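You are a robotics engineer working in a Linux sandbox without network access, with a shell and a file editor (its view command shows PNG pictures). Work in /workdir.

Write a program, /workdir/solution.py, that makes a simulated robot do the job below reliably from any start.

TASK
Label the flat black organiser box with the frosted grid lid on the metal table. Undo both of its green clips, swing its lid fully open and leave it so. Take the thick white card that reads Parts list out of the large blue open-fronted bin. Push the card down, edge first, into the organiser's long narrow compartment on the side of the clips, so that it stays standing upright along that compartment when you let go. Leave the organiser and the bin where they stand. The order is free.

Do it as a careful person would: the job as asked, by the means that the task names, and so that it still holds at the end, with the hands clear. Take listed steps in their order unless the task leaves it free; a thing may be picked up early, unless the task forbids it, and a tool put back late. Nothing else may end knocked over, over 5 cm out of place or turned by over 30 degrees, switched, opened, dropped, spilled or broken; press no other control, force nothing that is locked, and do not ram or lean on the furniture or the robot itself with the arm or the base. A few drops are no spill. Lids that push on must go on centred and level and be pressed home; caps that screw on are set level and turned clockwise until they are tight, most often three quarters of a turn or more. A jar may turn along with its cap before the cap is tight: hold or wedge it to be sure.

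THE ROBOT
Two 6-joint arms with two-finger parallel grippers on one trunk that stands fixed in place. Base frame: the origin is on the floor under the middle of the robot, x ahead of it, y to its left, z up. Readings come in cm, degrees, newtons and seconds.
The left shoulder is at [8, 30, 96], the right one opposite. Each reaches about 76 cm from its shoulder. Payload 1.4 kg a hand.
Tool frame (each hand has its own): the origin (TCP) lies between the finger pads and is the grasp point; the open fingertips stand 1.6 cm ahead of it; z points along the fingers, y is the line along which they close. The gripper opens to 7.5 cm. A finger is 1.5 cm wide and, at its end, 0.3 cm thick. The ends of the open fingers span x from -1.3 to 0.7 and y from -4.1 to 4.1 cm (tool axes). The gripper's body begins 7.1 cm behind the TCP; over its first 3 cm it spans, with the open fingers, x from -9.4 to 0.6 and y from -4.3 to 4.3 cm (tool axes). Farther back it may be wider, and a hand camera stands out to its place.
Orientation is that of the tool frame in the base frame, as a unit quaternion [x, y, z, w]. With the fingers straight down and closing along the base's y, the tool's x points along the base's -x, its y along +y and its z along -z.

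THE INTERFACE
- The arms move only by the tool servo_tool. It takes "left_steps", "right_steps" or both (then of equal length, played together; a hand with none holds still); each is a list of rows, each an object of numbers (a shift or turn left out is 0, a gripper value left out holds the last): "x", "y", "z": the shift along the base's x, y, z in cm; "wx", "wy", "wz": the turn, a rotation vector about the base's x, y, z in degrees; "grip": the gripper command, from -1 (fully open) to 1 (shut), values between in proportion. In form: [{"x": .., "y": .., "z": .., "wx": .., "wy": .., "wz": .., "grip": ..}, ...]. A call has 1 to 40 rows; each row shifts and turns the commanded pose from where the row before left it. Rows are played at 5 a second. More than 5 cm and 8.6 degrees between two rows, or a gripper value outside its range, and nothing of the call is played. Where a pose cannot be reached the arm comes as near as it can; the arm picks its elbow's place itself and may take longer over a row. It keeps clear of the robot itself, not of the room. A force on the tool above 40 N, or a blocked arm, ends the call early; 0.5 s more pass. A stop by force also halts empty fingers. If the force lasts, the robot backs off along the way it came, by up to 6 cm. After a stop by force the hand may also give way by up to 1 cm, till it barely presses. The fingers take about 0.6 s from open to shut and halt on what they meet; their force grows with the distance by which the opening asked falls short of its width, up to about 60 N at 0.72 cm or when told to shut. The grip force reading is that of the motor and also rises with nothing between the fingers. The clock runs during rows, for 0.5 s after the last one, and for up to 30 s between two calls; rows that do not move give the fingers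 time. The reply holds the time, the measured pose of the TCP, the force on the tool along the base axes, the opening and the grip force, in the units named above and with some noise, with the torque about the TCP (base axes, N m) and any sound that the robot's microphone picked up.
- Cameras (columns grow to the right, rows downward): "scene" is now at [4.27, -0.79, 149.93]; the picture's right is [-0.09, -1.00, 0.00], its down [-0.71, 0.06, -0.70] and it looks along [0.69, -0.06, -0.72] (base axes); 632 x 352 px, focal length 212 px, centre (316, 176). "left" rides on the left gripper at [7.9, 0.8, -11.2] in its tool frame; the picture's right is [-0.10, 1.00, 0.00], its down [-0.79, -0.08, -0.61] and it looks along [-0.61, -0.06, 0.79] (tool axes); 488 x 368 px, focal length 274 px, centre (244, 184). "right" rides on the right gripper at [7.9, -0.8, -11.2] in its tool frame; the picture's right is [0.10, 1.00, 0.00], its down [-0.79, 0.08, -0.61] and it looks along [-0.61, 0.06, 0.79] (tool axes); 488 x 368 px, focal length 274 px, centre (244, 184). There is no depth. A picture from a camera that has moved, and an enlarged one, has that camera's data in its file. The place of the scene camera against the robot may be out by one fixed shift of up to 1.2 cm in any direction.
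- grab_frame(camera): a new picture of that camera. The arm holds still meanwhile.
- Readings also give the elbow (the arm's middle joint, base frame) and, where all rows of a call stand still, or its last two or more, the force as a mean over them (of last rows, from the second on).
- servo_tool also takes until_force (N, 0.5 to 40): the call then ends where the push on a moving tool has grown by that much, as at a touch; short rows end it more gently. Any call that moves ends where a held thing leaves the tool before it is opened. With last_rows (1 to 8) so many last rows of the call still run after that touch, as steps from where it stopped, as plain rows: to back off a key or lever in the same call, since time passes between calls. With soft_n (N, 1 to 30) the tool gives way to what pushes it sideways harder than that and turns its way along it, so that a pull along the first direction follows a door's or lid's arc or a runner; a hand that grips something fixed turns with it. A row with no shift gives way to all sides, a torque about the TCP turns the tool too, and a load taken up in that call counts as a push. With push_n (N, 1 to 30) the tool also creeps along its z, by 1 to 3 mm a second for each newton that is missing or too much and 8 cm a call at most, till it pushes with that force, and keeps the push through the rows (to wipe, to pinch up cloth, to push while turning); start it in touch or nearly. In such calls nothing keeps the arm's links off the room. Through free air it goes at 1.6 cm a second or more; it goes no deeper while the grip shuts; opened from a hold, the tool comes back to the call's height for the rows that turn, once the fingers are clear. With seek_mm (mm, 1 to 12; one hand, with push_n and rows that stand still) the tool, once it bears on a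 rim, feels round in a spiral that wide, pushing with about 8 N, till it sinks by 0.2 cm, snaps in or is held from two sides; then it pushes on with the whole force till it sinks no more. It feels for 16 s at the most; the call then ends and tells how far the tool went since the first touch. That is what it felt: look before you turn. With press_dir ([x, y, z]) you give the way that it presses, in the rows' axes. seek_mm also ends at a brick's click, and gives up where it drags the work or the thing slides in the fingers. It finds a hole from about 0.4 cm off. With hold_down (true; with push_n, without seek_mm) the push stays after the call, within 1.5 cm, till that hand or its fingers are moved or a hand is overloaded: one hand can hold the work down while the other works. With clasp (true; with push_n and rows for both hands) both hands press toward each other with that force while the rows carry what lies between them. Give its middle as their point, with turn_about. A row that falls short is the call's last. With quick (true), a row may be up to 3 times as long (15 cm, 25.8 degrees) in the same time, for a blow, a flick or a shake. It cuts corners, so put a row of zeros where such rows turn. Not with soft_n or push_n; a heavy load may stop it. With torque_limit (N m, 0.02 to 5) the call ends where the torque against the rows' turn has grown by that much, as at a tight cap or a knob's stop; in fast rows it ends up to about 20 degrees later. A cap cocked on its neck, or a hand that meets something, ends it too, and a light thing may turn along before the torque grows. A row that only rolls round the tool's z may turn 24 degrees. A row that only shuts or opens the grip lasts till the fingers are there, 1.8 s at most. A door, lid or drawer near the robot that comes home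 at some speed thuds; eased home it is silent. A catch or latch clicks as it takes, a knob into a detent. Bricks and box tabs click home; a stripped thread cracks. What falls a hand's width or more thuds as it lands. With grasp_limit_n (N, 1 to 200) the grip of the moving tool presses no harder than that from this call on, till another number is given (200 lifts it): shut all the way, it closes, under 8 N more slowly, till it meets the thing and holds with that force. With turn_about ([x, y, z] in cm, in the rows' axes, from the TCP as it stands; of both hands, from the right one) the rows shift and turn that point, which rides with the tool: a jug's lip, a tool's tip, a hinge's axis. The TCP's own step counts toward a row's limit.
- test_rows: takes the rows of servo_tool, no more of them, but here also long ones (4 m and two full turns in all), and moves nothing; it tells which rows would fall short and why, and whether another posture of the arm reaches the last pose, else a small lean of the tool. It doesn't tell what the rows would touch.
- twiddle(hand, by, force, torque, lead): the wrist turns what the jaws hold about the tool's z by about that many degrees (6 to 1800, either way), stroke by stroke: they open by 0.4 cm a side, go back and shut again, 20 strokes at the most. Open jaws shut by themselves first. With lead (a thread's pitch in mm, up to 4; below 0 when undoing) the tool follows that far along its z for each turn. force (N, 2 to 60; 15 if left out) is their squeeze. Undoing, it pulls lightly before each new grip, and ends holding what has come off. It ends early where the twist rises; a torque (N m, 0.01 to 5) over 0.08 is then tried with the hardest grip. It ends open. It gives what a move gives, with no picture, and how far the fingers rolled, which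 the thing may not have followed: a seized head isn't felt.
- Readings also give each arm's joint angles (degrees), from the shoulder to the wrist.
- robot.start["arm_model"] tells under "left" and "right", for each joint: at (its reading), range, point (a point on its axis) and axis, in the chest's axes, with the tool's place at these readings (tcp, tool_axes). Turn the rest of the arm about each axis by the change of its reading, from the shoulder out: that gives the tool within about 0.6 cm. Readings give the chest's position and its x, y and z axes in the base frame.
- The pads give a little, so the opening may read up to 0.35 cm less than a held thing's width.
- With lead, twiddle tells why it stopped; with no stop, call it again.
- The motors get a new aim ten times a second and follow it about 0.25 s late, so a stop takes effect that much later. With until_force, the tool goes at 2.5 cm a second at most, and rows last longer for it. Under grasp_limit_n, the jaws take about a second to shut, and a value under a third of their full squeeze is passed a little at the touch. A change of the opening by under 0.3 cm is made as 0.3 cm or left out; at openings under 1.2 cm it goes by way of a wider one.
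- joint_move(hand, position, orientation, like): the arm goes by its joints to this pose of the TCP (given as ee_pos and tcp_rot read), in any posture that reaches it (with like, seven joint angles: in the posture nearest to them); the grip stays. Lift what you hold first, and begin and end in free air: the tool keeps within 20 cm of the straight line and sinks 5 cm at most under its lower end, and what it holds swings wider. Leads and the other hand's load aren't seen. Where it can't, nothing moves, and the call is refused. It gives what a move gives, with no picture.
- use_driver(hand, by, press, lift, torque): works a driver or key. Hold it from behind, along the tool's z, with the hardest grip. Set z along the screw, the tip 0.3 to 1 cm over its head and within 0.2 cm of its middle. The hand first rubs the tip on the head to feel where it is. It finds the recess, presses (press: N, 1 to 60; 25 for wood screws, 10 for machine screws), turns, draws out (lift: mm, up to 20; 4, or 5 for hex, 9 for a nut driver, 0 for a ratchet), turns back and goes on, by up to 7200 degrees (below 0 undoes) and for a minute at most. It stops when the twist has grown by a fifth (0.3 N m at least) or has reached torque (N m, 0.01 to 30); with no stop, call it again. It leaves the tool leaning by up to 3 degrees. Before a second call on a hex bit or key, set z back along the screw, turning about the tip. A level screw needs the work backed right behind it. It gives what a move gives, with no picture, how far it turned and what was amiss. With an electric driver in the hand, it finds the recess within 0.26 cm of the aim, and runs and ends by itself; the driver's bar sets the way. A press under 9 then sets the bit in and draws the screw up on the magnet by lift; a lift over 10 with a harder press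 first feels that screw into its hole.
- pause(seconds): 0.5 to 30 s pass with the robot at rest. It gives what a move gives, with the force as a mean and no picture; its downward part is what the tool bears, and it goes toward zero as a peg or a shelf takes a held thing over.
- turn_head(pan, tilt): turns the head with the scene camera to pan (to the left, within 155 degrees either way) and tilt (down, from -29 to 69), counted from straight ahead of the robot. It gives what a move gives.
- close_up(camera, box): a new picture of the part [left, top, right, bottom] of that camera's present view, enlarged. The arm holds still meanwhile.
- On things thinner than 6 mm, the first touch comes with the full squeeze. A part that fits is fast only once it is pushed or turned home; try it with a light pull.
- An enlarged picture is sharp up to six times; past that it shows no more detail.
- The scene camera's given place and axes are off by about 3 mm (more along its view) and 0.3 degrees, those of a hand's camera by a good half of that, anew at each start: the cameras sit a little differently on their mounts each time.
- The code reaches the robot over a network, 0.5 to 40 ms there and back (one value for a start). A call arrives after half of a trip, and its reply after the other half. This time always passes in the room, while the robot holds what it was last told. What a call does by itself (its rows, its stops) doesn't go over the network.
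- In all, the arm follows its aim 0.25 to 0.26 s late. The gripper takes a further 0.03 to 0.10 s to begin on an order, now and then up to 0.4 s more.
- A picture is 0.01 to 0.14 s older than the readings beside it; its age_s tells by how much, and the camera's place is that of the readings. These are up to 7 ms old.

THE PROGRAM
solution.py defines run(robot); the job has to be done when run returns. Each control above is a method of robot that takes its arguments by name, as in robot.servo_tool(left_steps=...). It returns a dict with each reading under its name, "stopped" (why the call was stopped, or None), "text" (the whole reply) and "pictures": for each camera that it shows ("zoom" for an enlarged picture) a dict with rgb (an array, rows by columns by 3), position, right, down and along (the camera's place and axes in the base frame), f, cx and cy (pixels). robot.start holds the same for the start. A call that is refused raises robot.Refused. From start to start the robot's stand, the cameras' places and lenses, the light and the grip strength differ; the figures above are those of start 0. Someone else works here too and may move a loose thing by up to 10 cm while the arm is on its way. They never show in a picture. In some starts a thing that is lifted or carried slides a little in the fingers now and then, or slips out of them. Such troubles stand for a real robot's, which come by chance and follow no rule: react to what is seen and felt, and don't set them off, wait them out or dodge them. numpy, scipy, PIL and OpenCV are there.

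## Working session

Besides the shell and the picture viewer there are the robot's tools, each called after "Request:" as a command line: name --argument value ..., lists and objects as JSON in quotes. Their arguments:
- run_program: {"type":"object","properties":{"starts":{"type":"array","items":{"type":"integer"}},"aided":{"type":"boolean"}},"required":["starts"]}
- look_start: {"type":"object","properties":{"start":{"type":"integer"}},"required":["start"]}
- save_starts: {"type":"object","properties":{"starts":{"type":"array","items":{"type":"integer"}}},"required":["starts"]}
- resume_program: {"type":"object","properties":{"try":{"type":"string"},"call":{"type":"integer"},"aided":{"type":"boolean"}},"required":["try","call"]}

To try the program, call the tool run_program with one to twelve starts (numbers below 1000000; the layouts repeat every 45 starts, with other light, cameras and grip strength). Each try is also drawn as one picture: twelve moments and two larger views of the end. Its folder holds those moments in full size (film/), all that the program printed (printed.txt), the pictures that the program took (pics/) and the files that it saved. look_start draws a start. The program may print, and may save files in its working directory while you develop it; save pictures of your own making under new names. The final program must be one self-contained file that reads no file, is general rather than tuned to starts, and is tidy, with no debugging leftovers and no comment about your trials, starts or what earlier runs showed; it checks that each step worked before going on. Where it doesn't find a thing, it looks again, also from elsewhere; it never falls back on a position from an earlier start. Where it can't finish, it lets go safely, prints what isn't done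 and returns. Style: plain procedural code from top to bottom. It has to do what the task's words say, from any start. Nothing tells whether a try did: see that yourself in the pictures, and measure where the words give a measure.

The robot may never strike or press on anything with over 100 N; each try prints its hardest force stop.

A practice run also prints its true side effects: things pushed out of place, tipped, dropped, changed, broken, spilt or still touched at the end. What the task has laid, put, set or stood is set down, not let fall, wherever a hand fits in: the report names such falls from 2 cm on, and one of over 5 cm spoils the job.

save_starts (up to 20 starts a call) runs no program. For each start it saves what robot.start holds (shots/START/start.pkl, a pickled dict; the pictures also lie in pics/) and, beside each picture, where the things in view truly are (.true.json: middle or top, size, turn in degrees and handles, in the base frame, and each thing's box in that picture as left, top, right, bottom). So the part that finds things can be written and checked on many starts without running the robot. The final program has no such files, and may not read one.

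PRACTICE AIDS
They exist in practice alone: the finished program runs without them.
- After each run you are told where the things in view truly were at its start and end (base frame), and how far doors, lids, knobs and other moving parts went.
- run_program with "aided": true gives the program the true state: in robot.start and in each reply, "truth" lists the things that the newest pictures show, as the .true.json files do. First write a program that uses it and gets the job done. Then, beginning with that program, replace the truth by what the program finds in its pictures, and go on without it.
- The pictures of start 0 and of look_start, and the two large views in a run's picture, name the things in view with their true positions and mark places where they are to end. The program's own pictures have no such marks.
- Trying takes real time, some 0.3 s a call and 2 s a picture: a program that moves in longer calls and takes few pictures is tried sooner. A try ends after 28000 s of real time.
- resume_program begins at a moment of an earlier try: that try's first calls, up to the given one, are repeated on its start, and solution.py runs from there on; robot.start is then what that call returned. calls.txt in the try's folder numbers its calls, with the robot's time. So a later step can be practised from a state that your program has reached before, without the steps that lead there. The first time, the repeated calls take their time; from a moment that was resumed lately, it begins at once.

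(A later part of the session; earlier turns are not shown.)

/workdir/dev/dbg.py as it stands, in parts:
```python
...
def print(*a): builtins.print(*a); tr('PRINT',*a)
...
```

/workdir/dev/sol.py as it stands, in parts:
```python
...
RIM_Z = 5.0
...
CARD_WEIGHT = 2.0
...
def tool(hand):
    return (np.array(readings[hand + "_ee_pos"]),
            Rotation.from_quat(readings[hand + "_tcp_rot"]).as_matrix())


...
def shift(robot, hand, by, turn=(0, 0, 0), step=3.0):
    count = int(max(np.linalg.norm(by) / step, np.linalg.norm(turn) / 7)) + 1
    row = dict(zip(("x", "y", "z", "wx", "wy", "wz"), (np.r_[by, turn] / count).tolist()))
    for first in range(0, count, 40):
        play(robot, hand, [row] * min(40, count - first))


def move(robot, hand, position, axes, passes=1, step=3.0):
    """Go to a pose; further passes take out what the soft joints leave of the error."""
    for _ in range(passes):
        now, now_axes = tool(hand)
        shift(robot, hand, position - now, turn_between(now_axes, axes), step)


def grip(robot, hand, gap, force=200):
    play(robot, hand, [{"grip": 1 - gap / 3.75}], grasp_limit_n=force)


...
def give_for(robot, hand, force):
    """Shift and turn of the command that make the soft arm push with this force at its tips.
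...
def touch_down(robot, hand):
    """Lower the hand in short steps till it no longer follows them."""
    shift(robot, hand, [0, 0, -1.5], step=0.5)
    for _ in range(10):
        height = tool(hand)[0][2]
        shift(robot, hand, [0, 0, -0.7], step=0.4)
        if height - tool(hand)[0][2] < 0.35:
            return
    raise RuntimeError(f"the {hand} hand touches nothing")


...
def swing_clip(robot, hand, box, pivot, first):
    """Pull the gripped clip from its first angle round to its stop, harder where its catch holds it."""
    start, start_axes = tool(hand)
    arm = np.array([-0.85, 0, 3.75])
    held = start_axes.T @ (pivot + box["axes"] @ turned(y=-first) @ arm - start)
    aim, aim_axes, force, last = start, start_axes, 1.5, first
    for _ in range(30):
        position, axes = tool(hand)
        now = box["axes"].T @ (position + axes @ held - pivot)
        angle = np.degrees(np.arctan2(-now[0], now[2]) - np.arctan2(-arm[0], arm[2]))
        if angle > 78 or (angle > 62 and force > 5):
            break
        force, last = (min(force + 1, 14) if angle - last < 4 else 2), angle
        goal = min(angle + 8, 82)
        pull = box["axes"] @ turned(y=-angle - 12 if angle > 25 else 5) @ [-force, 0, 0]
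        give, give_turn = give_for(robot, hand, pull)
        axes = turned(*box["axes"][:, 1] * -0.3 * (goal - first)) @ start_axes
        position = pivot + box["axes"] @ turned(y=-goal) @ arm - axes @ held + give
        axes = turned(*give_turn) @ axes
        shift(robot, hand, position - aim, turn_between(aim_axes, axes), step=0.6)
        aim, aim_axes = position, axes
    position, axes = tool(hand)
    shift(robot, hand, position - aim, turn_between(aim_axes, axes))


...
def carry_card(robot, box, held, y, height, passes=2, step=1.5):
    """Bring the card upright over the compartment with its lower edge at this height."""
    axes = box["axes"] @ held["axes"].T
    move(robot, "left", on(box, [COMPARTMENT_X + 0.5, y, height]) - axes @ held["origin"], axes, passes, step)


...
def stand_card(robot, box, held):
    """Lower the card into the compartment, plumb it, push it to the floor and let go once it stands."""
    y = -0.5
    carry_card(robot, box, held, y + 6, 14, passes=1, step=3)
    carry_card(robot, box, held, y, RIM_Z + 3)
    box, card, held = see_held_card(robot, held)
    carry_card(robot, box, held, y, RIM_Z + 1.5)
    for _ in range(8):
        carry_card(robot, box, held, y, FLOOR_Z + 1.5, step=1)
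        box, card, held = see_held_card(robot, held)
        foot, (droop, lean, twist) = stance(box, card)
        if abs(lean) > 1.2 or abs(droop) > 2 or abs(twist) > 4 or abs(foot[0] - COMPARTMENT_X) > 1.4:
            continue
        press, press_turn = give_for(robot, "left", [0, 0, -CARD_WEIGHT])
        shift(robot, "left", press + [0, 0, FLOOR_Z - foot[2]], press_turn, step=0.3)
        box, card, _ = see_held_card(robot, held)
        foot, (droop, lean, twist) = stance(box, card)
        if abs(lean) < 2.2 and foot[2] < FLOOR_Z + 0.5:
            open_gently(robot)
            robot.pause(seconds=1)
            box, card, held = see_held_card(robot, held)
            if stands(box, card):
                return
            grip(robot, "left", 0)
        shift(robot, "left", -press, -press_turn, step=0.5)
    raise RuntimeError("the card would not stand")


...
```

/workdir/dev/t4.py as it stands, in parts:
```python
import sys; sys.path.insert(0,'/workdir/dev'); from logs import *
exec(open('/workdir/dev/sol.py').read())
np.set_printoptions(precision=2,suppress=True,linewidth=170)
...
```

Request:
run_program --starts '[6,14,17]' --aided true

```text
start 6: the program ran to its end; ended at 203 s after 192 calls; force stops 0; side effects: none; picture: runs/034_start6/film.png
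truly, at the start (base frame, cm): near organiser front clip middle [45.7, -23.0, 89.3], turned to 0.0 degrees (shut 0.0, open 75.0); near organiser rear clip middle [45.7, -7.0, 89.3], turned to 0.0 degrees (shut 0.0, open 75.0); near organiser lid middle [53.6, -15.0, 90.4], turned to -0.0 degrees (shut 0.0, open 105.0); parts manual middle [56.0, 8.9, 93.6], turned -90.0 degrees; parts organiser middle [54.0, -15.0, 87.5], turned 0.0 degrees; stacking bin middle [56.0, 17.0, 91.2], turned -90.0 degrees; front pull cord middle [73.7, -22.5, 86.1]; cabinet latch middle [42.6, 54.7, 59.5], turned to -0.0 degrees (shut 0.0, open 90.0); lid pull block middle [78.5, -21.2, 86.8], turned -90.0 degrees; rear pull cord middle [80.5, -21.0, 86.2]; control cabinet door middle [43.0, 32.1, 47.0], turned to 0.0 degrees (shut 0.0, open 115.0)
truly, at the end (base frame, cm): near organiser front clip middle [44.2, -23.1, 87.2], turned to 71.5 degrees (shut 0.0, open 75.0); near organiser rear clip middle [44.3, -7.1, 87.0], turned to 75.0 degrees (shut 0.0, open 75.0); near organiser lid middle [63.6, -15.3, 97.8], turned to 105.0 degrees (shut 0.0, open 105.0); parts manual middle [54.2, -15.1, 90.6], turned 180.0 degrees; near organiser compartment top [50.4, -15.2, 85.4], turned 0.0 degrees; stacking bin middle [56.0, 17.0, 91.2], turned -90.0 degrees; parts organiser middle [54.1, -15.2, 87.5], turned 0.0 degrees
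truly, parts that move: near organiser front clip turns from 0 (shut) to 75 (open) degrees: 0 at the start, 0 to 71.5 on the way, 71.5 at the end; near organiser rear clip turns from 0 (shut) to 75 (open) degrees: 0 at the start, 0 to 75 on the way, 75 at the end; near organiser lid turns from 0 (shut) to 105 (open) degrees: -0 at the start, -0 to 105 on the way, 105 at the end; cabinet latch turns from 0 (shut) to 90 (open) degrees: -0 at the start, -0 to -0 on the way, -0 at the end; control cabinet door turns from 0 (shut) to 115 (open) degrees: 0 at the start, 0 to 0 on the way, 0 at the end; waffle iron lid turns from 0 (shut) to 100 (open) degrees: -0 at the start, -0 to -0 on the way, -0 at the end; browning dial turns from 0 (shut) to 240 (open) degrees: 0 at the start, 0 to 0 on the way, 0 at the end
Looking again: forced
Looking again: no card was found standing in the bin
Looking again: no card was found standing in the bin
Looking again: no card was found standing in the bin
Not done: stand the card in the organiser (no tries are left).

start 14: the program ran to its end; ended at 200 s after 191 calls; force stops 0; side effects: manual on the floor; picture: runs/034_start14/film.png
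truly, at the start (base frame, cm): near organiser front clip middle [40.7, -18.0, 89.3], turned to 0.0 degrees (shut 0.0, open 75.0); near organiser rear clip middle [40.7, -2.0, 89.3], turned to 0.0 degrees (shut 0.0, open 75.0); near organiser lid middle [48.6, -10.0, 90.4], turned to -0.0 degrees (shut 0.0, open 105.0); parts manual middle [51.0, 13.9, 93.6], turned -90.0 degrees; parts organiser middle [49.0, -10.0, 87.5], turned 0.0 degrees; stacking bin middle [51.1, 22.0, 91.2], turned -90.0 degrees; front pull cord middle [68.7, -17.5, 86.1]; lid pull block middle [73.5, -16.2, 86.8], turned -90.0 degrees; rear pull cord middle [75.5, -16.0, 86.2]; waffle iron lid middle [79.5, -34.6, 92.5], turned to -0.0 degrees (shut 0.0, open 100.0); waffle iron middle [79.9, -34.6, 87.7], turned -90.0 degrees; browning dial middle [80.5, -34.6, 95.4], turned to 0.0 degrees (shut 0.0, open 240.0); round flask middle [71.8, 39.5, 91.8], turned -90.0 degrees; cabinet latch middle [37.6, 59.7, 59.5], turned to -0.0 degrees (shut 0.0, open 90.0); control cabinet door middle [38.0, 37.1, 47.0], turned to 0.0 degrees (shut 0.0, open 115.0); paper towel middle [82.8, -34.0, 85.0], its own corners [[65.8, -23.0, 85.0], [65.8, -45.0, 85.0], [99.8, -45.0, 85.0], [99.8, -23.0, 85.0]], 100% lying open
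truly, at the end (base frame, cm): near organiser front clip middle [39.8, -18.1, 87.0], turned to 75.0 degrees (shut 0.0, open 75.0); near organiser rear clip middle [39.3, -2.1, 87.0], turned to 75.0 degrees (shut 0.0, open 75.0); near organiser lid middle [58.9, -9.5, 97.8], turned to 105.0 degrees (shut 0.0, open 105.0); parts manual middle [3.8, -44.3, 0.6], turned 4.0 degrees; near organiser compartment top [45.7, -9.9, 85.4], turned 2.0 degrees; stacking bin middle [51.1, 22.0, 91.2], turned -90.0 degrees; parts organiser middle [49.4, -9.8, 87.5], turned 2.0 degrees
truly, parts that move: near organiser front clip turns from 0 (shut) to 75 (open) degrees: 0 at the start, 0 to 75 on the way, 75 at the end; near organiser rear clip turns from 0 (shut) to 75 (open) degrees: 0 at the start, 0 to 75 on the way, 75 at the end; near organiser lid turns from 0 (shut) to 105 (open) degrees: -0 at the start, -0 to 105 on the way, 105 at the end; waffle iron lid turns from 0 (shut) to 100 (open) degrees: -0 at the start, -0 to -0 on the way, -0 at the end; browning dial turns from 0 (shut) to 240 (open) degrees: 0 at the start, 0 to 0 on the way, 0 at the end; cabinet latch turns from 0 (shut) to 90 (open) degrees: -0 at the start, -0 to -0 on the way, -0 at the end; control cabinet door turns from 0 (shut) to 115 (open) degrees: 0 at the start, 0 to 0 on the way, 0 at the end
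Looking again: forced
Looking again: no card was found standing in the bin
Looking again: no card was found standing in the bin
Looking again: no card was found standing in the bin
Not done: stand the card in the organiser (no tries are left).

start 17: the program ran to its end; ended at 184 s after 155 calls; force stops 0; side effects: none; picture: runs/034_start17/film.png
truly, at the start (base frame, cm): near organiser front clip middle [45.7, -18.0, 89.3], turned to 0.0 degrees (shut 0.0, open 75.0); near organiser rear clip middle [45.7, -2.0, 89.3], turned to 0.0 degrees (shut 0.0, open 75.0); near organiser lid middle [53.6, -10.0, 90.4], turned to -0.0 degrees (shut 0.0, open 105.0); parts manual middle [56.0, 13.9, 93.6], turned -90.0 degrees; near organiser compartment top [50.3, -10.0, 85.4], turned 0.0 degrees; parts organiser middle [54.0, -10.0, 87.5], turned 0.0 degrees; stacking bin middle [56.0, 22.0, 91.2], turned -90.0 degrees; front pull cord middle [73.7, -17.5, 86.1]; lid pull block middle [78.5, -16.2, 86.8], turned -90.0 degrees; rear pull cord middle [80.5, -16.0, 86.2]; cabinet latch middle [42.6, 59.7, 59.5], turned to -0.0 degrees (shut 0.0, open 90.0); control cabinet door middle [43.0, 37.1, 47.0], turned to 0.0 degrees (shut 0.0, open 115.0)
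truly, at the end (base frame, cm): near organiser front clip middle [44.4, -18.0, 87.0], turned to 75.0 degrees (shut 0.0, open 75.0); near organiser rear clip middle [44.4, -2.0, 87.0], turned to 75.0 degrees (shut 0.0, open 75.0); near organiser lid middle [63.7, -10.0, 97.8], turned to 105.0 degrees (shut 0.0, open 105.0); parts manual middle [51.1, -9.7, 93.6], turned 180.0 degrees; near organiser compartment top [50.5, -10.0, 85.4], turned 0.0 degrees; stacking bin middle [56.0, 22.0, 91.2], turned -90.0 degrees; parts organiser middle [54.2, -10.0, 87.5], turned 0.0 degrees
truly, parts that move: near organiser front clip turns from 0 (shut) to 75 (open) degrees: 0 at the start, 0 to 75 on the way, 75 at the end; near organiser rear clip turns from 0 (shut) to 75 (open) degrees: 0 at the start, 0 to 75 on the way, 75 at the end; near organiser lid turns from 0 (shut) to 105 (open) degrees: -0 at the start, -0 to 105 on the way, 105 at the end; cabinet latch turns from 0 (shut) to 90 (open) degrees: -0 at the start, -0 to -0 on the way, -0 at the end; control cabinet door turns from 0 (shut) to 115 (open) degrees: 0 at the start, 0 to 0 on the way, 0 at the end; waffle iron lid turns from 0 (shut) to 100 (open) degrees: -0 at the start, -0 to -0 on the way, -0 at the end; browning dial turns from 0 (shut) to 240 (open) degrees: 0 at the start, 0 to 0 on the way, 0 at the end
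Looking again: forced
The clips are undone, the lid is open and the card stands in the organiser.
```

```bash
cd /workdir; for d in runs/034_*; do echo $d; grep -B8 'Looking again: forced' $d/trace.txt | cut -c1-110 | sed -n '1,4p;8p'; grep '   _' $d/trace.txt | cut -c1-90 | awk 'NR<9'; done
```

```text
runs/034_start14
  160    . [45.92, -8.31, 108.94] 1.16 | card [45.9, -9.7, 101.3] 179.0 5 [93.0, 109.5]
  162    . [46.2, -8.3, 108.79] 1.16 | card [46.2, -9.9, 101.1] 179.0 4 [92.8, 109.5]
  163    . [46.29, -8.35, 109.05] 1.56 | card [43.2, -10.8, 93.4] 178.0 18 [85.4, 101.5]
  164    . [46.32, -8.36, 109.14] 0.0 | card [3.8, -44.3, 0.6] 4.0 90 [0.0, 1.2]
  170    . [46.22, -8.13, 117.35] 7.5 | card [3.8, -44.3, 0.6] 4.0 90 [0.0, 1.2]
   17    _ [36.57, -2.41, 94.94] [46.04, -14.08, 97.2] -1.7 2.0 | org [49.0, -10.0, 87.5] 
   18    _ [36.57, -2.41, 94.94] [45.98, -14.09, 96.41] -0.1 1.7 | org [49.0, -10.0, 87.5]
   19    _ [36.58, -2.41, 94.95] [45.95, -14.07, 95.79] -0.8 1.9 | org [49.0, -10.0, 87.5]
   20    _ [36.58, -2.42, 94.95] [46.08, -14.06, 95.04] -0.4 1.2 | org [49.0, -10.0, 87.5]
   21    _ [36.59, -2.42, 94.95] [46.14, -14.04, 94.45] -0.8 2.5 | org [49.0, -10.0, 87.5]
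   22    _ [36.59, -2.42, 94.95] [46.06, -14.13, 93.64] -0.5 0.6 | org [49.0, -10.0, 87.5]
   23    _ [36.6, -2.42, 94.95] [45.98, -14.16, 93.17] -1.5 5.1 | org [49.0, -10.0, 87.5] 
   24    _ [36.6, -2.42, 94.96] [45.98, -14.16, 93.12] -1.0 8.7 | org [49.0, -10.0, 87.5] 
runs/034_start17
  167    . [51.09, -7.86, 108.46] 1.15 | card [50.7, -10.5, 102.4] 179.0 4 [93.9, 111.0]
  169    . [51.4, -7.88, 108.13] 1.15 | card [51.0, -10.6, 102.1] -180.0 5 [93.5, 110.6]
  170    . [51.32, -7.8, 107.88] 1.57 | card [51.3, -9.7, 93.7] 180.0 1 [85.4, 101.9]
  171    . [51.42, -7.82, 108.04] 0.0 | card [51.1, -9.7, 93.6] 180.0 0 [85.4, 101.9]
  177    . [51.54, -7.93, 116.7] 7.49 | card [51.1, -9.7, 93.6] 180.0 0 [85.4, 101.9]
   17    _ [42.0, -1.93, 94.16] [51.3, -13.66, 95.84] -1.2 2.8 | org [54.0, -10.0, 87.5] 0
   18    _ [42.01, -1.93, 94.16] [51.28, -13.67, 94.93] -2.0 1.2 | org [54.0, -10.0, 87.5]
   19    _ [42.01, -1.93, 94.17] [51.32, -13.66, 94.31] -2.0 1.2 | org [54.0, -10.0, 87.5]
   20    _ [42.02, -1.94, 94.17] [51.27, -13.79, 93.47] -0.7 0.8 | org [54.0, -10.0, 87.5]
   21    _ [42.02, -1.94, 94.17] [51.39, -13.72, 92.97] -1.7 0.8 | org [54.0, -10.0, 87.5]
   22    _ [42.02, -1.94, 94.18] [51.39, -13.75, 92.26] -1.3 0.7 | org [54.0, -10.0, 87.5]
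   23    _ [42.03, -1.94, 94.18] [51.39, -13.72, 92.17] -1.2 5.2 | org [54.0, -10.0, 87.5]
   24    _ [42.04, -1.95, 94.19] [51.29, -13.81, 92.03] -1.0 11.1 | org [54.0, -10.0, 87.5
runs/034_start6
  166    . [51.22, -12.49, 107.72] 1.15 | card [51.3, -14.2, 99.2] 177.0 8 [90.8, 107.6]
  167    . [51.3, -12.58, 107.94] 1.57 | card [54.2, -15.1, 90.6] 180.0 56 [85.4, 95.7]
  168    . [51.36, -12.56, 108.37] 0.0 | card [54.2, -15.1, 90.6] 180.0 56 [85.4, 95.7]
  170    . [51.31, -12.61, 108.49] 1.79 | card [54.2, -15.1, 90.6] 180.0 56 [85.4, 95.7]
  173    . [51.21, -12.41, 113.93] 7.5 | card [54.2, -15.1, 90.6] 180.0 56 [85.4, 95.7]
   18    _ [42.06, -6.58, 93.89] [51.34, -18.13, 96.11] 1.0 1.8 | org [54.0, -15.0, 87.5] 
   19    _ [42.06, -6.57, 93.89] [51.39, -18.11, 95.32] 1.8 3.0 | org [54.0, -15.0, 87.5] 
   20    _ [42.06, -6.57, 93.89] [51.35, -18.18, 94.56] 1.5 3.0 | org [54.0, -15.0, 87.5] 
   21    _ [42.06, -6.57, 93.88] [51.31, -18.11, 93.77] 1.5 2.1 | org [54.0, -15.0, 87.5] 
   22    _ [42.06, -6.56, 93.88] [51.24, -18.17, 93.08] 1.1 0.2 | org [54.0, -15.0, 87.5] 
   23    _ [42.06, -6.56, 93.88] [51.27, -18.16, 92.4] 0.5 1.4 | org [54.0, -15.0, 87.5] 0
   24    _ [42.06, -6.56, 93.87] [51.36, -18.13, 92.15] 0.7 3.3 | org [54.0, -15.0, 87.5] 
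   25    _ [42.06, -6.55, 93.86] [51.24, -18.17, 91.99] 0.2 10.3 | org [54.0, -15.0, 87.5]
```

```bash
cd /workdir; python3 - <<'E'
s=open('dev/sol.py').read()
def rep(a,b):
    global s
    assert s.count(a)==1,(s.count(a),a)
    s=s.replace(a,b)
rep('''    for _ in range(10):
        height = tool(hand)[0][2]
        shift(robot, hand, [0, 0, -0.7], step=0.4)
        if height - tool(hand)[0][2] < 0.35:
            return
''','''    for height in tool(hand)[0][2] - 0.7 * np.arange(1, 12):
        shift(robot, hand, [0, 0, -0.7], step=0.4)
        if tool(hand)[0][2] > height + 0.5:
            return
''')
rep('''    carry_card(robot, box, held, y, RIM_Z + 3)
''','''    carry_card(robot, box, held, y, RIM_Z + 3, passes=1, step=2.5)
''')
open('dev/sol.py','w').write(s)
E
cat > dev/force_drop.py <<'E'

_lc=lift_card; CNT=[0]
def lift_card(robot):
    CNT[0]+=1
    if CNT[0]<=2:
        position, axes = tool("left")
        sag, sag_turn = give_for(robot, "left", [0, 0, CARD_WEIGHT])
        shift(robot, "left", sag + [0, 0, 2], sag_turn, step=0.7)
        for height in (4, (7,11)[CNT[0]-1]):
            move(robot, "left", position + [0, 0, height], axes, step=1.5)
        grip(robot,'left',1.6); robot.pause(seconds=1); grip(robot,'left',0)
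        raise RuntimeError('forced')
    return _lc(robot)
E
cat dev/sol.py dev/dbg.py dev/force_drop.py > solution.py
```

```text
(no output)
```

Request:
run_program --starts '[6,14,17,3]' --aided true

```text
start 6: the program ran to its end; ended at 245 s after 212 calls; force stops 0; side effects: none; picture: runs/035_start6/film.png
truly, at the start (base frame, cm): near organiser front clip middle [45.7, -23.0, 89.3], turned to 0.0 degrees (shut 0.0, open 75.0); near organiser rear clip middle [45.7, -7.0, 89.3], turned to 0.0 degrees (shut 0.0, open 75.0); near organiser lid middle [53.6, -15.0, 90.4], turned to -0.0 degrees (shut 0.0, open 105.0); parts manual middle [56.0, 8.9, 93.6], turned -90.0 degrees; parts organiser middle [54.0, -15.0, 87.5], turned 0.0 degrees; stacking bin middle [56.0, 17.0, 91.2], turned -90.0 degrees; front pull cord middle [73.7, -22.5, 86.1]; cabinet latch middle [42.6, 54.7, 59.5], turned to -0.0 degrees (shut 0.0, open 90.0); lid pull block middle [78.5, -21.2, 86.8], turned -90.0 degrees; rear pull cord middle [80.5, -21.0, 86.2]; control cabinet door middle [43.0, 32.1, 47.0], turned to 0.0 degrees (shut 0.0, open 115.0)
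truly, at the end (base frame, cm): near organiser front clip middle [44.4, -23.0, 87.3], turned to 67.1 degrees (shut 0.0, open 75.0); near organiser rear clip middle [44.6, -7.0, 87.0], turned to 75.0 degrees (shut 0.0, open 75.0); near organiser lid middle [63.9, -15.3, 97.8], turned to 105.0 degrees (shut 0.0, open 105.0); parts manual middle [50.8, -15.6, 93.6], turned 179.0 degrees; near organiser compartment top [50.7, -15.1, 85.4], turned -1.0 degrees; stacking bin middle [56.5, 15.9, 91.2], turned -93.0 degrees; parts organiser middle [54.4, -15.1, 87.5], turned -1.0 degrees
truly, parts that move: near organiser front clip turns from 0 (shut) to 75 (open) degrees: 0 at the start, 0 to 67.1 on the way, 67.1 at the end; near organiser rear clip turns from 0 (shut) to 75 (open) degrees: 0 at the start, 0 to 75 on the way, 75 at the end; near organiser lid turns from 0 (shut) to 105 (open) degrees: -0 at the start, -0 to 105 on the way, 105 at the end; cabinet latch turns from 0 (shut) to 90 (open) degrees: -0 at the start, -0 to -0 on the way, -0 at the end; control cabinet door turns from 0 (shut) to 115 (open) degrees: 0 at the start, 0 to 0 on the way, 0 at the end; waffle iron lid turns from 0 (shut) to 100 (open) degrees: -0 at the start, -0 to -0 on the way, -0 at the end; browning dial turns from 0 (shut) to 240 (open) degrees: 0 at the start, 0 to 0 on the way, 0 at the end
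Looking again: forced
Looking again: forced
The clips are undone, the lid is open and the card stands in the organiser.

start 14: the program ran to its end; ended at 255 s after 229 calls; force stops 0; side effects: none; picture: runs/035_start14/film.png
truly, at the start (base frame, cm): near organiser front clip middle [40.7, -18.0, 89.3], turned to 0.0 degrees (shut 0.0, open 75.0); near organiser rear clip middle [40.7, -2.0, 89.3], turned to 0.0 degrees (shut 0.0, open 75.0); near organiser lid middle [48.6, -10.0, 90.4], turned to -0.0 degrees (shut 0.0, open 105.0); parts manual middle [51.0, 13.9, 93.6], turned -90.0 degrees; parts organiser middle [49.0, -10.0, 87.5], turned 0.0 degrees; stacking bin middle [51.1, 22.0, 91.2], turned -90.0 degrees; front pull cord middle [68.7, -17.5, 86.1]; lid pull block middle [73.5, -16.2, 86.8], turned -90.0 degrees; rear pull cord middle [75.5, -16.0, 86.2]; waffle iron lid middle [79.5, -34.6, 92.5], turned to -0.0 degrees (shut 0.0, open 100.0); waffle iron middle [79.9, -34.6, 87.7], turned -90.0 degrees; browning dial middle [80.5, -34.6, 95.4], turned to 0.0 degrees (shut 0.0, open 240.0); round flask middle [71.8, 39.5, 91.8], turned -90.0 degrees; cabinet latch middle [37.6, 59.7, 59.5], turned to -0.0 degrees (shut 0.0, open 90.0); control cabinet door middle [38.0, 37.1, 47.0], turned to 0.0 degrees (shut 0.0, open 115.0); paper towel middle [82.8, -34.0, 85.0], its own corners [[65.8, -23.0, 85.0], [65.8, -45.0, 85.0], [99.8, -45.0, 85.0], [99.8, -23.0, 85.0]], 100% lying open
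truly, at the end (base frame, cm): near organiser front clip middle [39.9, -18.1, 87.0], turned to 75.0 degrees (shut 0.0, open 75.0); near organiser rear clip middle [39.4, -2.1, 87.0], turned to 75.0 degrees (shut 0.0, open 75.0); near organiser lid middle [59.0, -9.5, 97.8], turned to 105.0 degrees (shut 0.0, open 105.0); parts manual middle [46.3, -10.5, 93.6], turned -178.0 degrees; near organiser compartment top [45.8, -9.9, 85.4], turned 2.0 degrees; stacking bin middle [51.4, 20.9, 91.2], turned -93.0 degrees; parts organiser middle [49.5, -9.8, 87.5], turned 2.0 degrees
truly, parts that move: near organiser front clip turns from 0 (shut) to 75 (open) degrees: 0 at the start, 0 to 75 on the way, 75 at the end; near organiser rear clip turns from 0 (shut) to 75 (open) degrees: 0 at the start, 0 to 75 on the way, 75 at the end; near organiser lid turns from 0 (shut) to 105 (open) degrees: -0 at the start, -0 to 105 on the way, 105 at the end; waffle iron lid turns from 0 (shut) to 100 (open) degrees: -0 at the start, -0 to -0 on the way, -0 at the end; browning dial turns from 0 (shut) to 240 (open) degrees: 0 at the start, 0 to 0 on the way, 0 at the end; cabinet latch turns from 0 (shut) to 90 (open) degrees: -0 at the start, -0 to -0 on the way, -0 at the end; control cabinet door turns from 0 (shut) to 115 (open) degrees: 0 at the start, 0 to 0 on the way, 0 at the end
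Looking again: forced
Looking again: forced
The clips are undone, the lid is open and the card stands in the organiser.

start 17: the program ran to its end; ended at 245 s after 215 calls; force stops 0; side effects: none; picture: runs/035_start17/film.png
truly, at the start (base frame, cm): near organiser front clip middle [45.7, -18.0, 89.3], turned to 0.0 degrees (shut 0.0, open 75.0); near organiser rear clip middle [45.7, -2.0, 89.3], turned to 0.0 degrees (shut 0.0, open 75.0); near organiser lid middle [53.6, -10.0, 90.4], turned to -0.0 degrees (shut 0.0, open 105.0); parts manual middle [56.0, 13.9, 93.6], turned -90.0 degrees; near organiser compartment top [50.3, -10.0, 85.4], turned 0.0 degrees; parts organiser middle [54.0, -10.0, 87.5], turned 0.0 degrees; stacking bin middle [56.0, 22.0, 91.2], turned -90.0 degrees; front pull cord middle [73.7, -17.5, 86.1]; lid pull block middle [78.5, -16.2, 86.8], turned -90.0 degrees; rear pull cord middle [80.5, -16.0, 86.2]; cabinet latch middle [42.6, 59.7, 59.5], turned to -0.0 degrees (shut 0.0, open 90.0); control cabinet door middle [43.0, 37.1, 47.0], turned to 0.0 degrees (shut 0.0, open 115.0)
truly, at the end (base frame, cm): near organiser front clip middle [44.8, -18.0, 87.0], turned to 75.0 degrees (shut 0.0, open 75.0); near organiser rear clip middle [44.6, -2.0, 87.0], turned to 75.0 degrees (shut 0.0, open 75.0); near organiser lid middle [64.1, -9.9, 97.8], turned to 105.0 degrees (shut 0.0, open 105.0); parts manual middle [50.9, -10.3, 93.6], turned -180.0 degrees; near organiser compartment top [50.8, -10.0, 85.4], turned 1.0 degrees; stacking bin middle [56.0, 22.0, 91.2], turned -90.0 degrees; parts organiser middle [54.5, -9.9, 87.5], turned 1.0 degrees
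truly, parts that move: near organiser front clip turns from 0 (shut) to 75 (open) degrees: 0 at the start, 0 to 75 on the way, 75 at the end; near organiser rear clip turns from 0 (shut) to 75 (open) degrees: 0 at the start, 0 to 75 on the way, 75 at the end; near organiser lid turns from 0 (shut) to 105 (open) degrees: -0 at the start, -0 to 105 on the way, 105 at the end; cabinet latch turns from 0 (shut) to 90 (open) degrees: -0 at the start, -0 to -0 on the way, -0 at the end; control cabinet door turns from 0 (shut) to 115 (open) degrees: 0 at the start, 0 to 0 on the way, 0 at the end; waffle iron lid turns from 0 (shut) to 100 (open) degrees: -0 at the start, -0 to -0 on the way, -0 at the end; browning dial turns from 0 (shut) to 240 (open) degrees: 0 at the start, 0 to 0 on the way, 0 at the end
Looking again: forced
Looking again: forced
The clips are undone, the lid is open and the card stands in the organiser.

start 3: the program ran to its end; ended at 246 s after 217 calls; force stops 0; side effects: none; picture: runs/035_start3/film.png
truly, at the start (base frame, cm): near organiser front clip middle [50.7, -18.0, 89.3], turned to 0.0 degrees (shut 0.0, open 75.0); near organiser rear clip middle [50.7, -2.0, 89.3], turned to 0.0 degrees (shut 0.0, open 75.0); near organiser lid middle [58.6, -10.0, 90.4], turned to -0.0 degrees (shut 0.0, open 105.0); parts manual middle [61.0, 13.9, 93.6], turned -90.0 degrees; near organiser compartment top [55.3, -10.0, 85.4], turned 0.0 degrees; stacking bin middle [61.0, 22.0, 91.2], turned -90.0 degrees; parts organiser middle [59.0, -10.0, 87.5], turned 0.0 degrees; front pull cord middle [78.7, -17.5, 86.1]; cabinet latch middle [47.6, 59.7, 59.5], turned to -0.0 degrees (shut 0.0, open 90.0); control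 cabinet door middle [48.0, 37.1, 47.0], turned to 0.0 degrees (shut 0.0, open 115.0); round flask middle [81.8, 39.5, 91.8], turned -90.0 degrees
truly, at the end (base frame, cm): near organiser front clip middle [49.3, -18.0, 87.0], turned to 75.0 degrees (shut 0.0, open 75.0); near organiser rear clip middle [49.2, -2.0, 87.0], turned to 75.0 degrees (shut 0.0, open 75.0); near organiser lid middle [68.7, -9.9, 97.8], turned to 105.0 degrees (shut 0.0, open 105.0); parts manual middle [55.0, -10.3, 93.6], turned -180.0 degrees; near organiser compartment top [55.4, -10.0, 85.4], turned 0.0 degrees; stacking bin middle [61.0, 22.0, 91.2], turned -90.0 degrees
truly, parts that move: near organiser front clip turns from 0 (shut) to 75 (open) degrees: 0 at the start, 0 to 75 on the way, 75 at the end; near organiser rear clip turns from 0 (shut) to 75 (open) degrees: 0 at the start, 0 to 75 on the way, 75 at the end; near organiser lid turns from 0 (shut) to 105 (open) degrees: -0 at the start, -0 to 105 on the way, 105 at the end; cabinet latch turns from 0 (shut) to 90 (open) degrees: -0 at the start, -0 to -0 on the way, -0 at the end; control cabinet door turns from 0 (shut) to 115 (open) degrees: 0 at the start, 0 to 0 on the way, 0 at the end; waffle iron lid turns from 0 (shut) to 100 (open) degrees: -0 at the start, -0 to -0 on the way, -0 at the end; browning dial turns from 0 (shut) to 240 (open) degrees: 0 at the start, 0 to 0 on the way, 0 at the end
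Looking again: forced
Looking again: forced
The clips are undone, the lid is open and the card stands in the organiser.
```

```bash
cd /workdir; for d in runs/035_*; do echo $d; grep -E -B1 'Looking again|find_bin' $d/trace.txt | grep -v -E 'find_org|^--|lid_angle'| cut -c1-200 | sed 's/| bin.*card/| card/'; done
```

```text
runs/035_start14
  153 find_bin_and_card [51.35 21.63 86.01] -0.4 [50.94 13.39 86.41] [-0.7   0.   -0.34] 0.97 | card [51.0, 13.9, 93.6] -90.0 0 [85.4, 101.9]
  177    . [48.54, 12.84, 118.6] 7.5 | card [51.2, 13.0, 93.6] -93.0 0 [85.4, 101.9]
  179 PRINT Looking again: forced
  183 find_bin_and_card [51.33 21.63 86.02] -0.4 [51.1  12.53 86.42] [-0.49  0.01 -2.66] 0.93 | card [51.2, 13.0, 93.6] -93.0 0 [85.4, 101.9]
  206    . [48.47, 12.15, 123.09] 7.5 | card [50.7, 12.3, 93.6] -95.0 0 [85.4, 101.9]
  208 PRINT Looking again: forced
  212 find_bin_and_card [51.34 21.63 86.01] -0.4 [50.68 11.89 86.41] [-0.16  0.01 -4.69] 0.92 | card [50.7, 12.3, 93.6] -95.0 0 [85.4, 101.9]
runs/035_start17
  141 find_bin_and_card [56.9  22.2  85.28] -0.2 [56.72 14.28 85.68] [ 0.61 -0.   -0.09] 0.94 | card [56.0, 13.9, 93.6] -90.0 0 [85.4, 101.9]
  165    . [54.71, 13.48, 115.49] 7.46 | card [56.2, 13.6, 93.6] -90.0 0 [85.4, 101.9]
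  167 PRINT Looking again: forced
  171 find_bin_and_card [56.82 22.19 85.39] -0.2 [56.73 13.84 85.79] [ 0.31 -0.   -0.53] 0.96 | card [56.2, 13.6, 93.6] -90.0 0 [85.4, 101.9]
  195    . [54.44, 13.48, 120.28] 7.49 | card [56.2, 13.5, 93.6] -91.0 0 [85.4, 101.9]
  197 PRINT Looking again: forced
  202 find_bin_and_card [56.84 22.19 85.37] -0.2 [56.76 13.66 85.77] [ 0.24 -0.   -0.91] 0.96 | card [56.2, 13.5, 93.6] -91.0 0 [85.4, 101.9]
runs/035_start3
  140 find_bin_and_card [60.58 22.41 85.68] 0.4 [60.35 14.29 86.08] [-0.24 -0.    0.32] 0.91 | card [61.0, 13.9, 93.6] -90.0 0 [85.4, 101.9]
  164    . [58.29, 13.92, 116.4] 7.46 | card [61.2, 14.0, 93.6] -90.0 0 [85.4, 101.9]
  166 PRINT Looking again: forced
  171 find_bin_and_card [60.57 22.42 85.69] 0.4 [60.5  14.3  86.08] [-0.32 -0.    0.34] 0.92 | card [61.2, 14.0, 93.6] -90.0 0 [85.4, 101.9]
  195    . [58.01, 14.24, 121.18] 7.48 | card [60.1, 13.9, 93.6] -90.0 0 [85.4, 101.9]
  196 PRINT Looking again: forced
  202 find_bin_and_card [60.6  22.43 85.65] 0.4 [59.45 14.31 86.05] [-0.23 -0.    0.16] 0.86 | card [60.1, 13.9, 93.6] -90.0 0 [85.4, 101.9]
runs/035_start6
  140 find_bin_and_card [56.73 17.5  85.36] -0.0 [56.6   9.47 85.76] [ 0.04 -0.   -0.09] 0.94 | card [56.0, 8.9, 93.6] -90.0 0 [85.4, 101.9]
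  164    . [52.6, 7.72, 119.02] 7.5 | card [57.5, 8.1, 93.6] -93.0 0 [85.4, 101.9]
  165 PRINT Looking again: forced
  170 find_bin_and_card [56.8  17.49 85.3 ] -0.0 [58.03  8.65 85.7 ] [-0.06  0.   -3.22] 0.97 | card [57.5, 8.1, 93.6] -93.0 0 [85.4, 101.9]
  195    . [53.55, 7.17, 123.97] 7.48 | card [57.1, 7.4, 93.6] -95.0 0 [85.4, 101.9]
  196 PRINT Looking again: forced
  202 find_bin_and_card [56.78 17.5  85.32] -0.0 [57.52  7.88 85.72] [-0.24  0.01 -5.34] 0.97 | card [57.1, 7.4, 93.6] -95.0 0 [85.4, 101.9]
```

```bash
cd /workdir; grep -E ' , right|find_organiser' runs/035_start6/trace.txt | head -16 | cut -c1-110; grep -E 'JUMP' runs/035_start{6,14}/trace.txt | cut -c1-200; awk '$1>=207 && $1<=226' runs/035_start6/trace.txt | cut -c1-120; cat > dev/cliplast.py <<'E'
import re,glob,sys
for f in sorted(glob.glob('runs/%s/trace.txt'%sys.argv[1])):
    out=[];last=None
    for l in open(f):
        m=re.match(r'\s*\d+\s+, (\w+) (-?\d+) (\S+) \| clips (\S+) (\S+)',l)
        if m: last=(m[1],int(m[2]),float(m[4] if m[1]=='right' else m[5]))
        elif last and 'find_org' in l:
            c=re.search(r'clips (\S+) (\S+)',l); out.append(f"{last[0]} est {last[1]} true {last[2]} -> {c[1] if last[0]=='right' else c[2]}"); last=None
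    if out: print(f[5:16],' | '.join(out))
E
python3 dev/cliplast.py '03[345]*'
```

```text
    5 find_organiser [ 54.52 -14.52  85.27] 0.1 [ 0.07 -0.24] | org [54.0, -15.0, 87.5] 0.0 0 clips 0.0 0.0 li
   59 find_organiser [ 54.79 -14.62  85.28] -0.6 [ 1.35 75.05] | org [54.3, -15.1, 87.5] -1.0 0 clips 0.0 75.0
   84    , right 1 2.5 | clips -0.0 75.0 org [54.3, -15.1, 87.5] -1.0 0 [-2.4, -0.6, -0.1]
   86    , right 5 3.5 | clips 2.1 75.0 org [54.3, -15.1, 87.5] -1.0 0 [7.9, 1.0, 0.1]
   87    , right 13 2 | clips 9.2 75.0 org [54.3, -15.1, 87.5] -1.0 0 [4.8, 0.4, 1.3]
   88    , right 27 2 | clips 21.9 75.0 org [54.3, -15.1, 87.5] -1.0 0 [5.2, 1.2, 0.0]
   89    , right 47 2 | clips 40.2 75.0 org [54.3, -15.1, 87.5] -1.0 0 [6.1, 1.1, -0.5]
   90    , right 64 2 | clips 53.8 75.0 org [54.3, -15.1, 87.5] -1.0 0 [7.1, 1.3, 0.9]
  106 find_organiser [ 54.7  -14.67  85.4 ] -0.9 [67.55 75.16] | org [54.3, -15.1, 87.5] -1.0 0 clips 66.8 75.
  140 find_organiser [ 54.79 -14.66  85.36] -0.7 [67.35 75.89] | org [54.4, -15.1, 87.5] -1.0 0 clips 67.0 75.
  170 find_organiser [ 54.83 -14.66  85.31] -0.7 [67.75 75.66] | org [54.4, -15.1, 87.5] -1.0 0 clips 67.0 75.
  202 find_organiser [ 54.82 -14.66  85.33] -0.7 [67.63 75.63] | org [54.4, -15.1, 87.5] -1.0 0 clips 67.0 75.
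  245 find_organiser [ 54.81 -14.67  85.34] -0.7 [67.44 75.08] | org [54.4, -15.1, 87.5] -1.0 0 clips 67.1 75.
runs/035_start6/trace.txt:  214 JUMP stacking bin [56.1, 16.9, 91.2] -> [56.5, 15.9, 91.2] -93.0 0 L [53.04, 6.63, 102.67] R [27.04, -38.07, 104.0]
runs/035_start14/trace.txt:  225 JUMP stacking bin [51.1, 22.0, 91.2] -> [51.4, 20.9, 91.2] -93.0 0 L [47.94, 11.91, 101.69] R [26.84, -38.18, 104.19]
  207    . [44.85, 9.14, 107.49] 7.48 | card [57.1, 7.4, 93.6] -95.0 0 [85.4, 101.9]
  208 confirm 70
  208    . [47.41, 8.76, 102.0] 7.48 | card [57.1, 7.4, 93.6] -95.0 0 [85.4, 101.9]
  210    . [46.92, 8.91, 101.29] 7.48 | card [57.1, 7.4, 93.6] -95.0 0 [85.4, 101.9]
  210 sight left blueness [ 1.88  1.72 -2.14  2.69  1.67  2.83] 0.8
  210    . [46.89, 9.0, 101.14] 5.49 | card [57.1, 7.4, 93.6] -95.0 0 [85.4, 101.9]
  212    . [52.49, 6.64, 102.55] 5.49 | card [57.2, 7.3, 93.6] -95.0 0 [85.4, 101.9]
  213    . [52.98, 6.46, 102.7] 5.49 | card [57.2, 7.3, 93.6] -95.0 0 [85.4, 101.9]
  214 JUMP stacking bin [56.1, 16.9, 91.2] -> [56.5, 15.9, 91.2] -93.0 0 L [53.04, 6.63, 102.67] R [27.04, -38.07, 104.0
  214    . [53.04, 6.63, 102.67] 1.15 | card [57.2, 6.9, 93.7] -98.0 1 [85.4, 101.9]
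  215    . [53.27, 6.38, 103.76] 1.15 | card [57.3, 6.6, 94.5] -98.0 1 [86.1, 102.9]
  217    . [53.23, 6.55, 106.85] 1.15 | card [57.4, 6.6, 97.6] -98.0 0 [89.3, 105.9]
  218    . [53.19, 6.59, 119.75] 1.15 | card [57.4, 6.5, 110.7] -98.0 1 [102.3, 119.0]
  220    . [52.05, -6.47, 115.42] 1.15 | card [51.8, -9.3, 105.1] 178.0 12 [96.5, 113.8]
  223    . [51.57, -12.29, 107.96] 1.15 | card [51.5, -14.6, 99.5] 176.0 9 [91.0, 108.0]
  224 see_held_card moved in hand [ 0.01  0.56 -1.45] [-1.93  6.96 -2.29]
  224    . [50.17, -13.86, 106.97] 1.15 | card [51.3, -16.0, 98.5] 179.0 1 [90.1, 106.9]
  226    . [49.81, -13.71, 107.48] 1.15 | card [50.9, -15.7, 98.4] 179.0 1 [90.0, 106.9]
033_start51 right est 69 true 63.0 -> 75.0 | left est 78 true 75.0 -> 75.0
034_start14 left est 70 true 68.6 -> 75.0 | right est 77 true 75.0 -> 75.0
034_start17 left est 72 true 70.1 -> 75.0 | right est 76 true 70.2 -> 75.0
034_start6/ left est 78 true 75.0 -> 75.0 | right est 66 true 54.6 -> 71.3
035_start14 left est 77 true 75.0 -> 75.0 | right est 76 true 75.0 -> 75.0
035_start17 left est 40 true 36.5 -> 75.0 | right est 67 true 62.6 -> 75.0
035_start3/ right est 64 true 62.4 -> 75.0 | left est 47 true 42.8 -> 75.0
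035_start6/ left est 77 true 75.0 -> 75.0 | right est 64 true 53.8 -> 66.8
```

```bash
cd /workdir; python3 - <<'E'
s=open('dev/sol.py').read()
def rep(a,b):
    global s
    assert s.count(a)==1,(s.count(a),a)
    s=s.replace(a,b)
rep("if angle > 78 or (angle > 62 and force > 5):","if angle > 86 or (angle > 62 and force > 4):")
rep("goal = min(angle + 8, 82)","goal = min(angle + 8, 90)")
open('dev/sol.py','w').write(s)
E
cat dev/sol.py dev/dbg.py > solution.py
```

```text
(no output)
```

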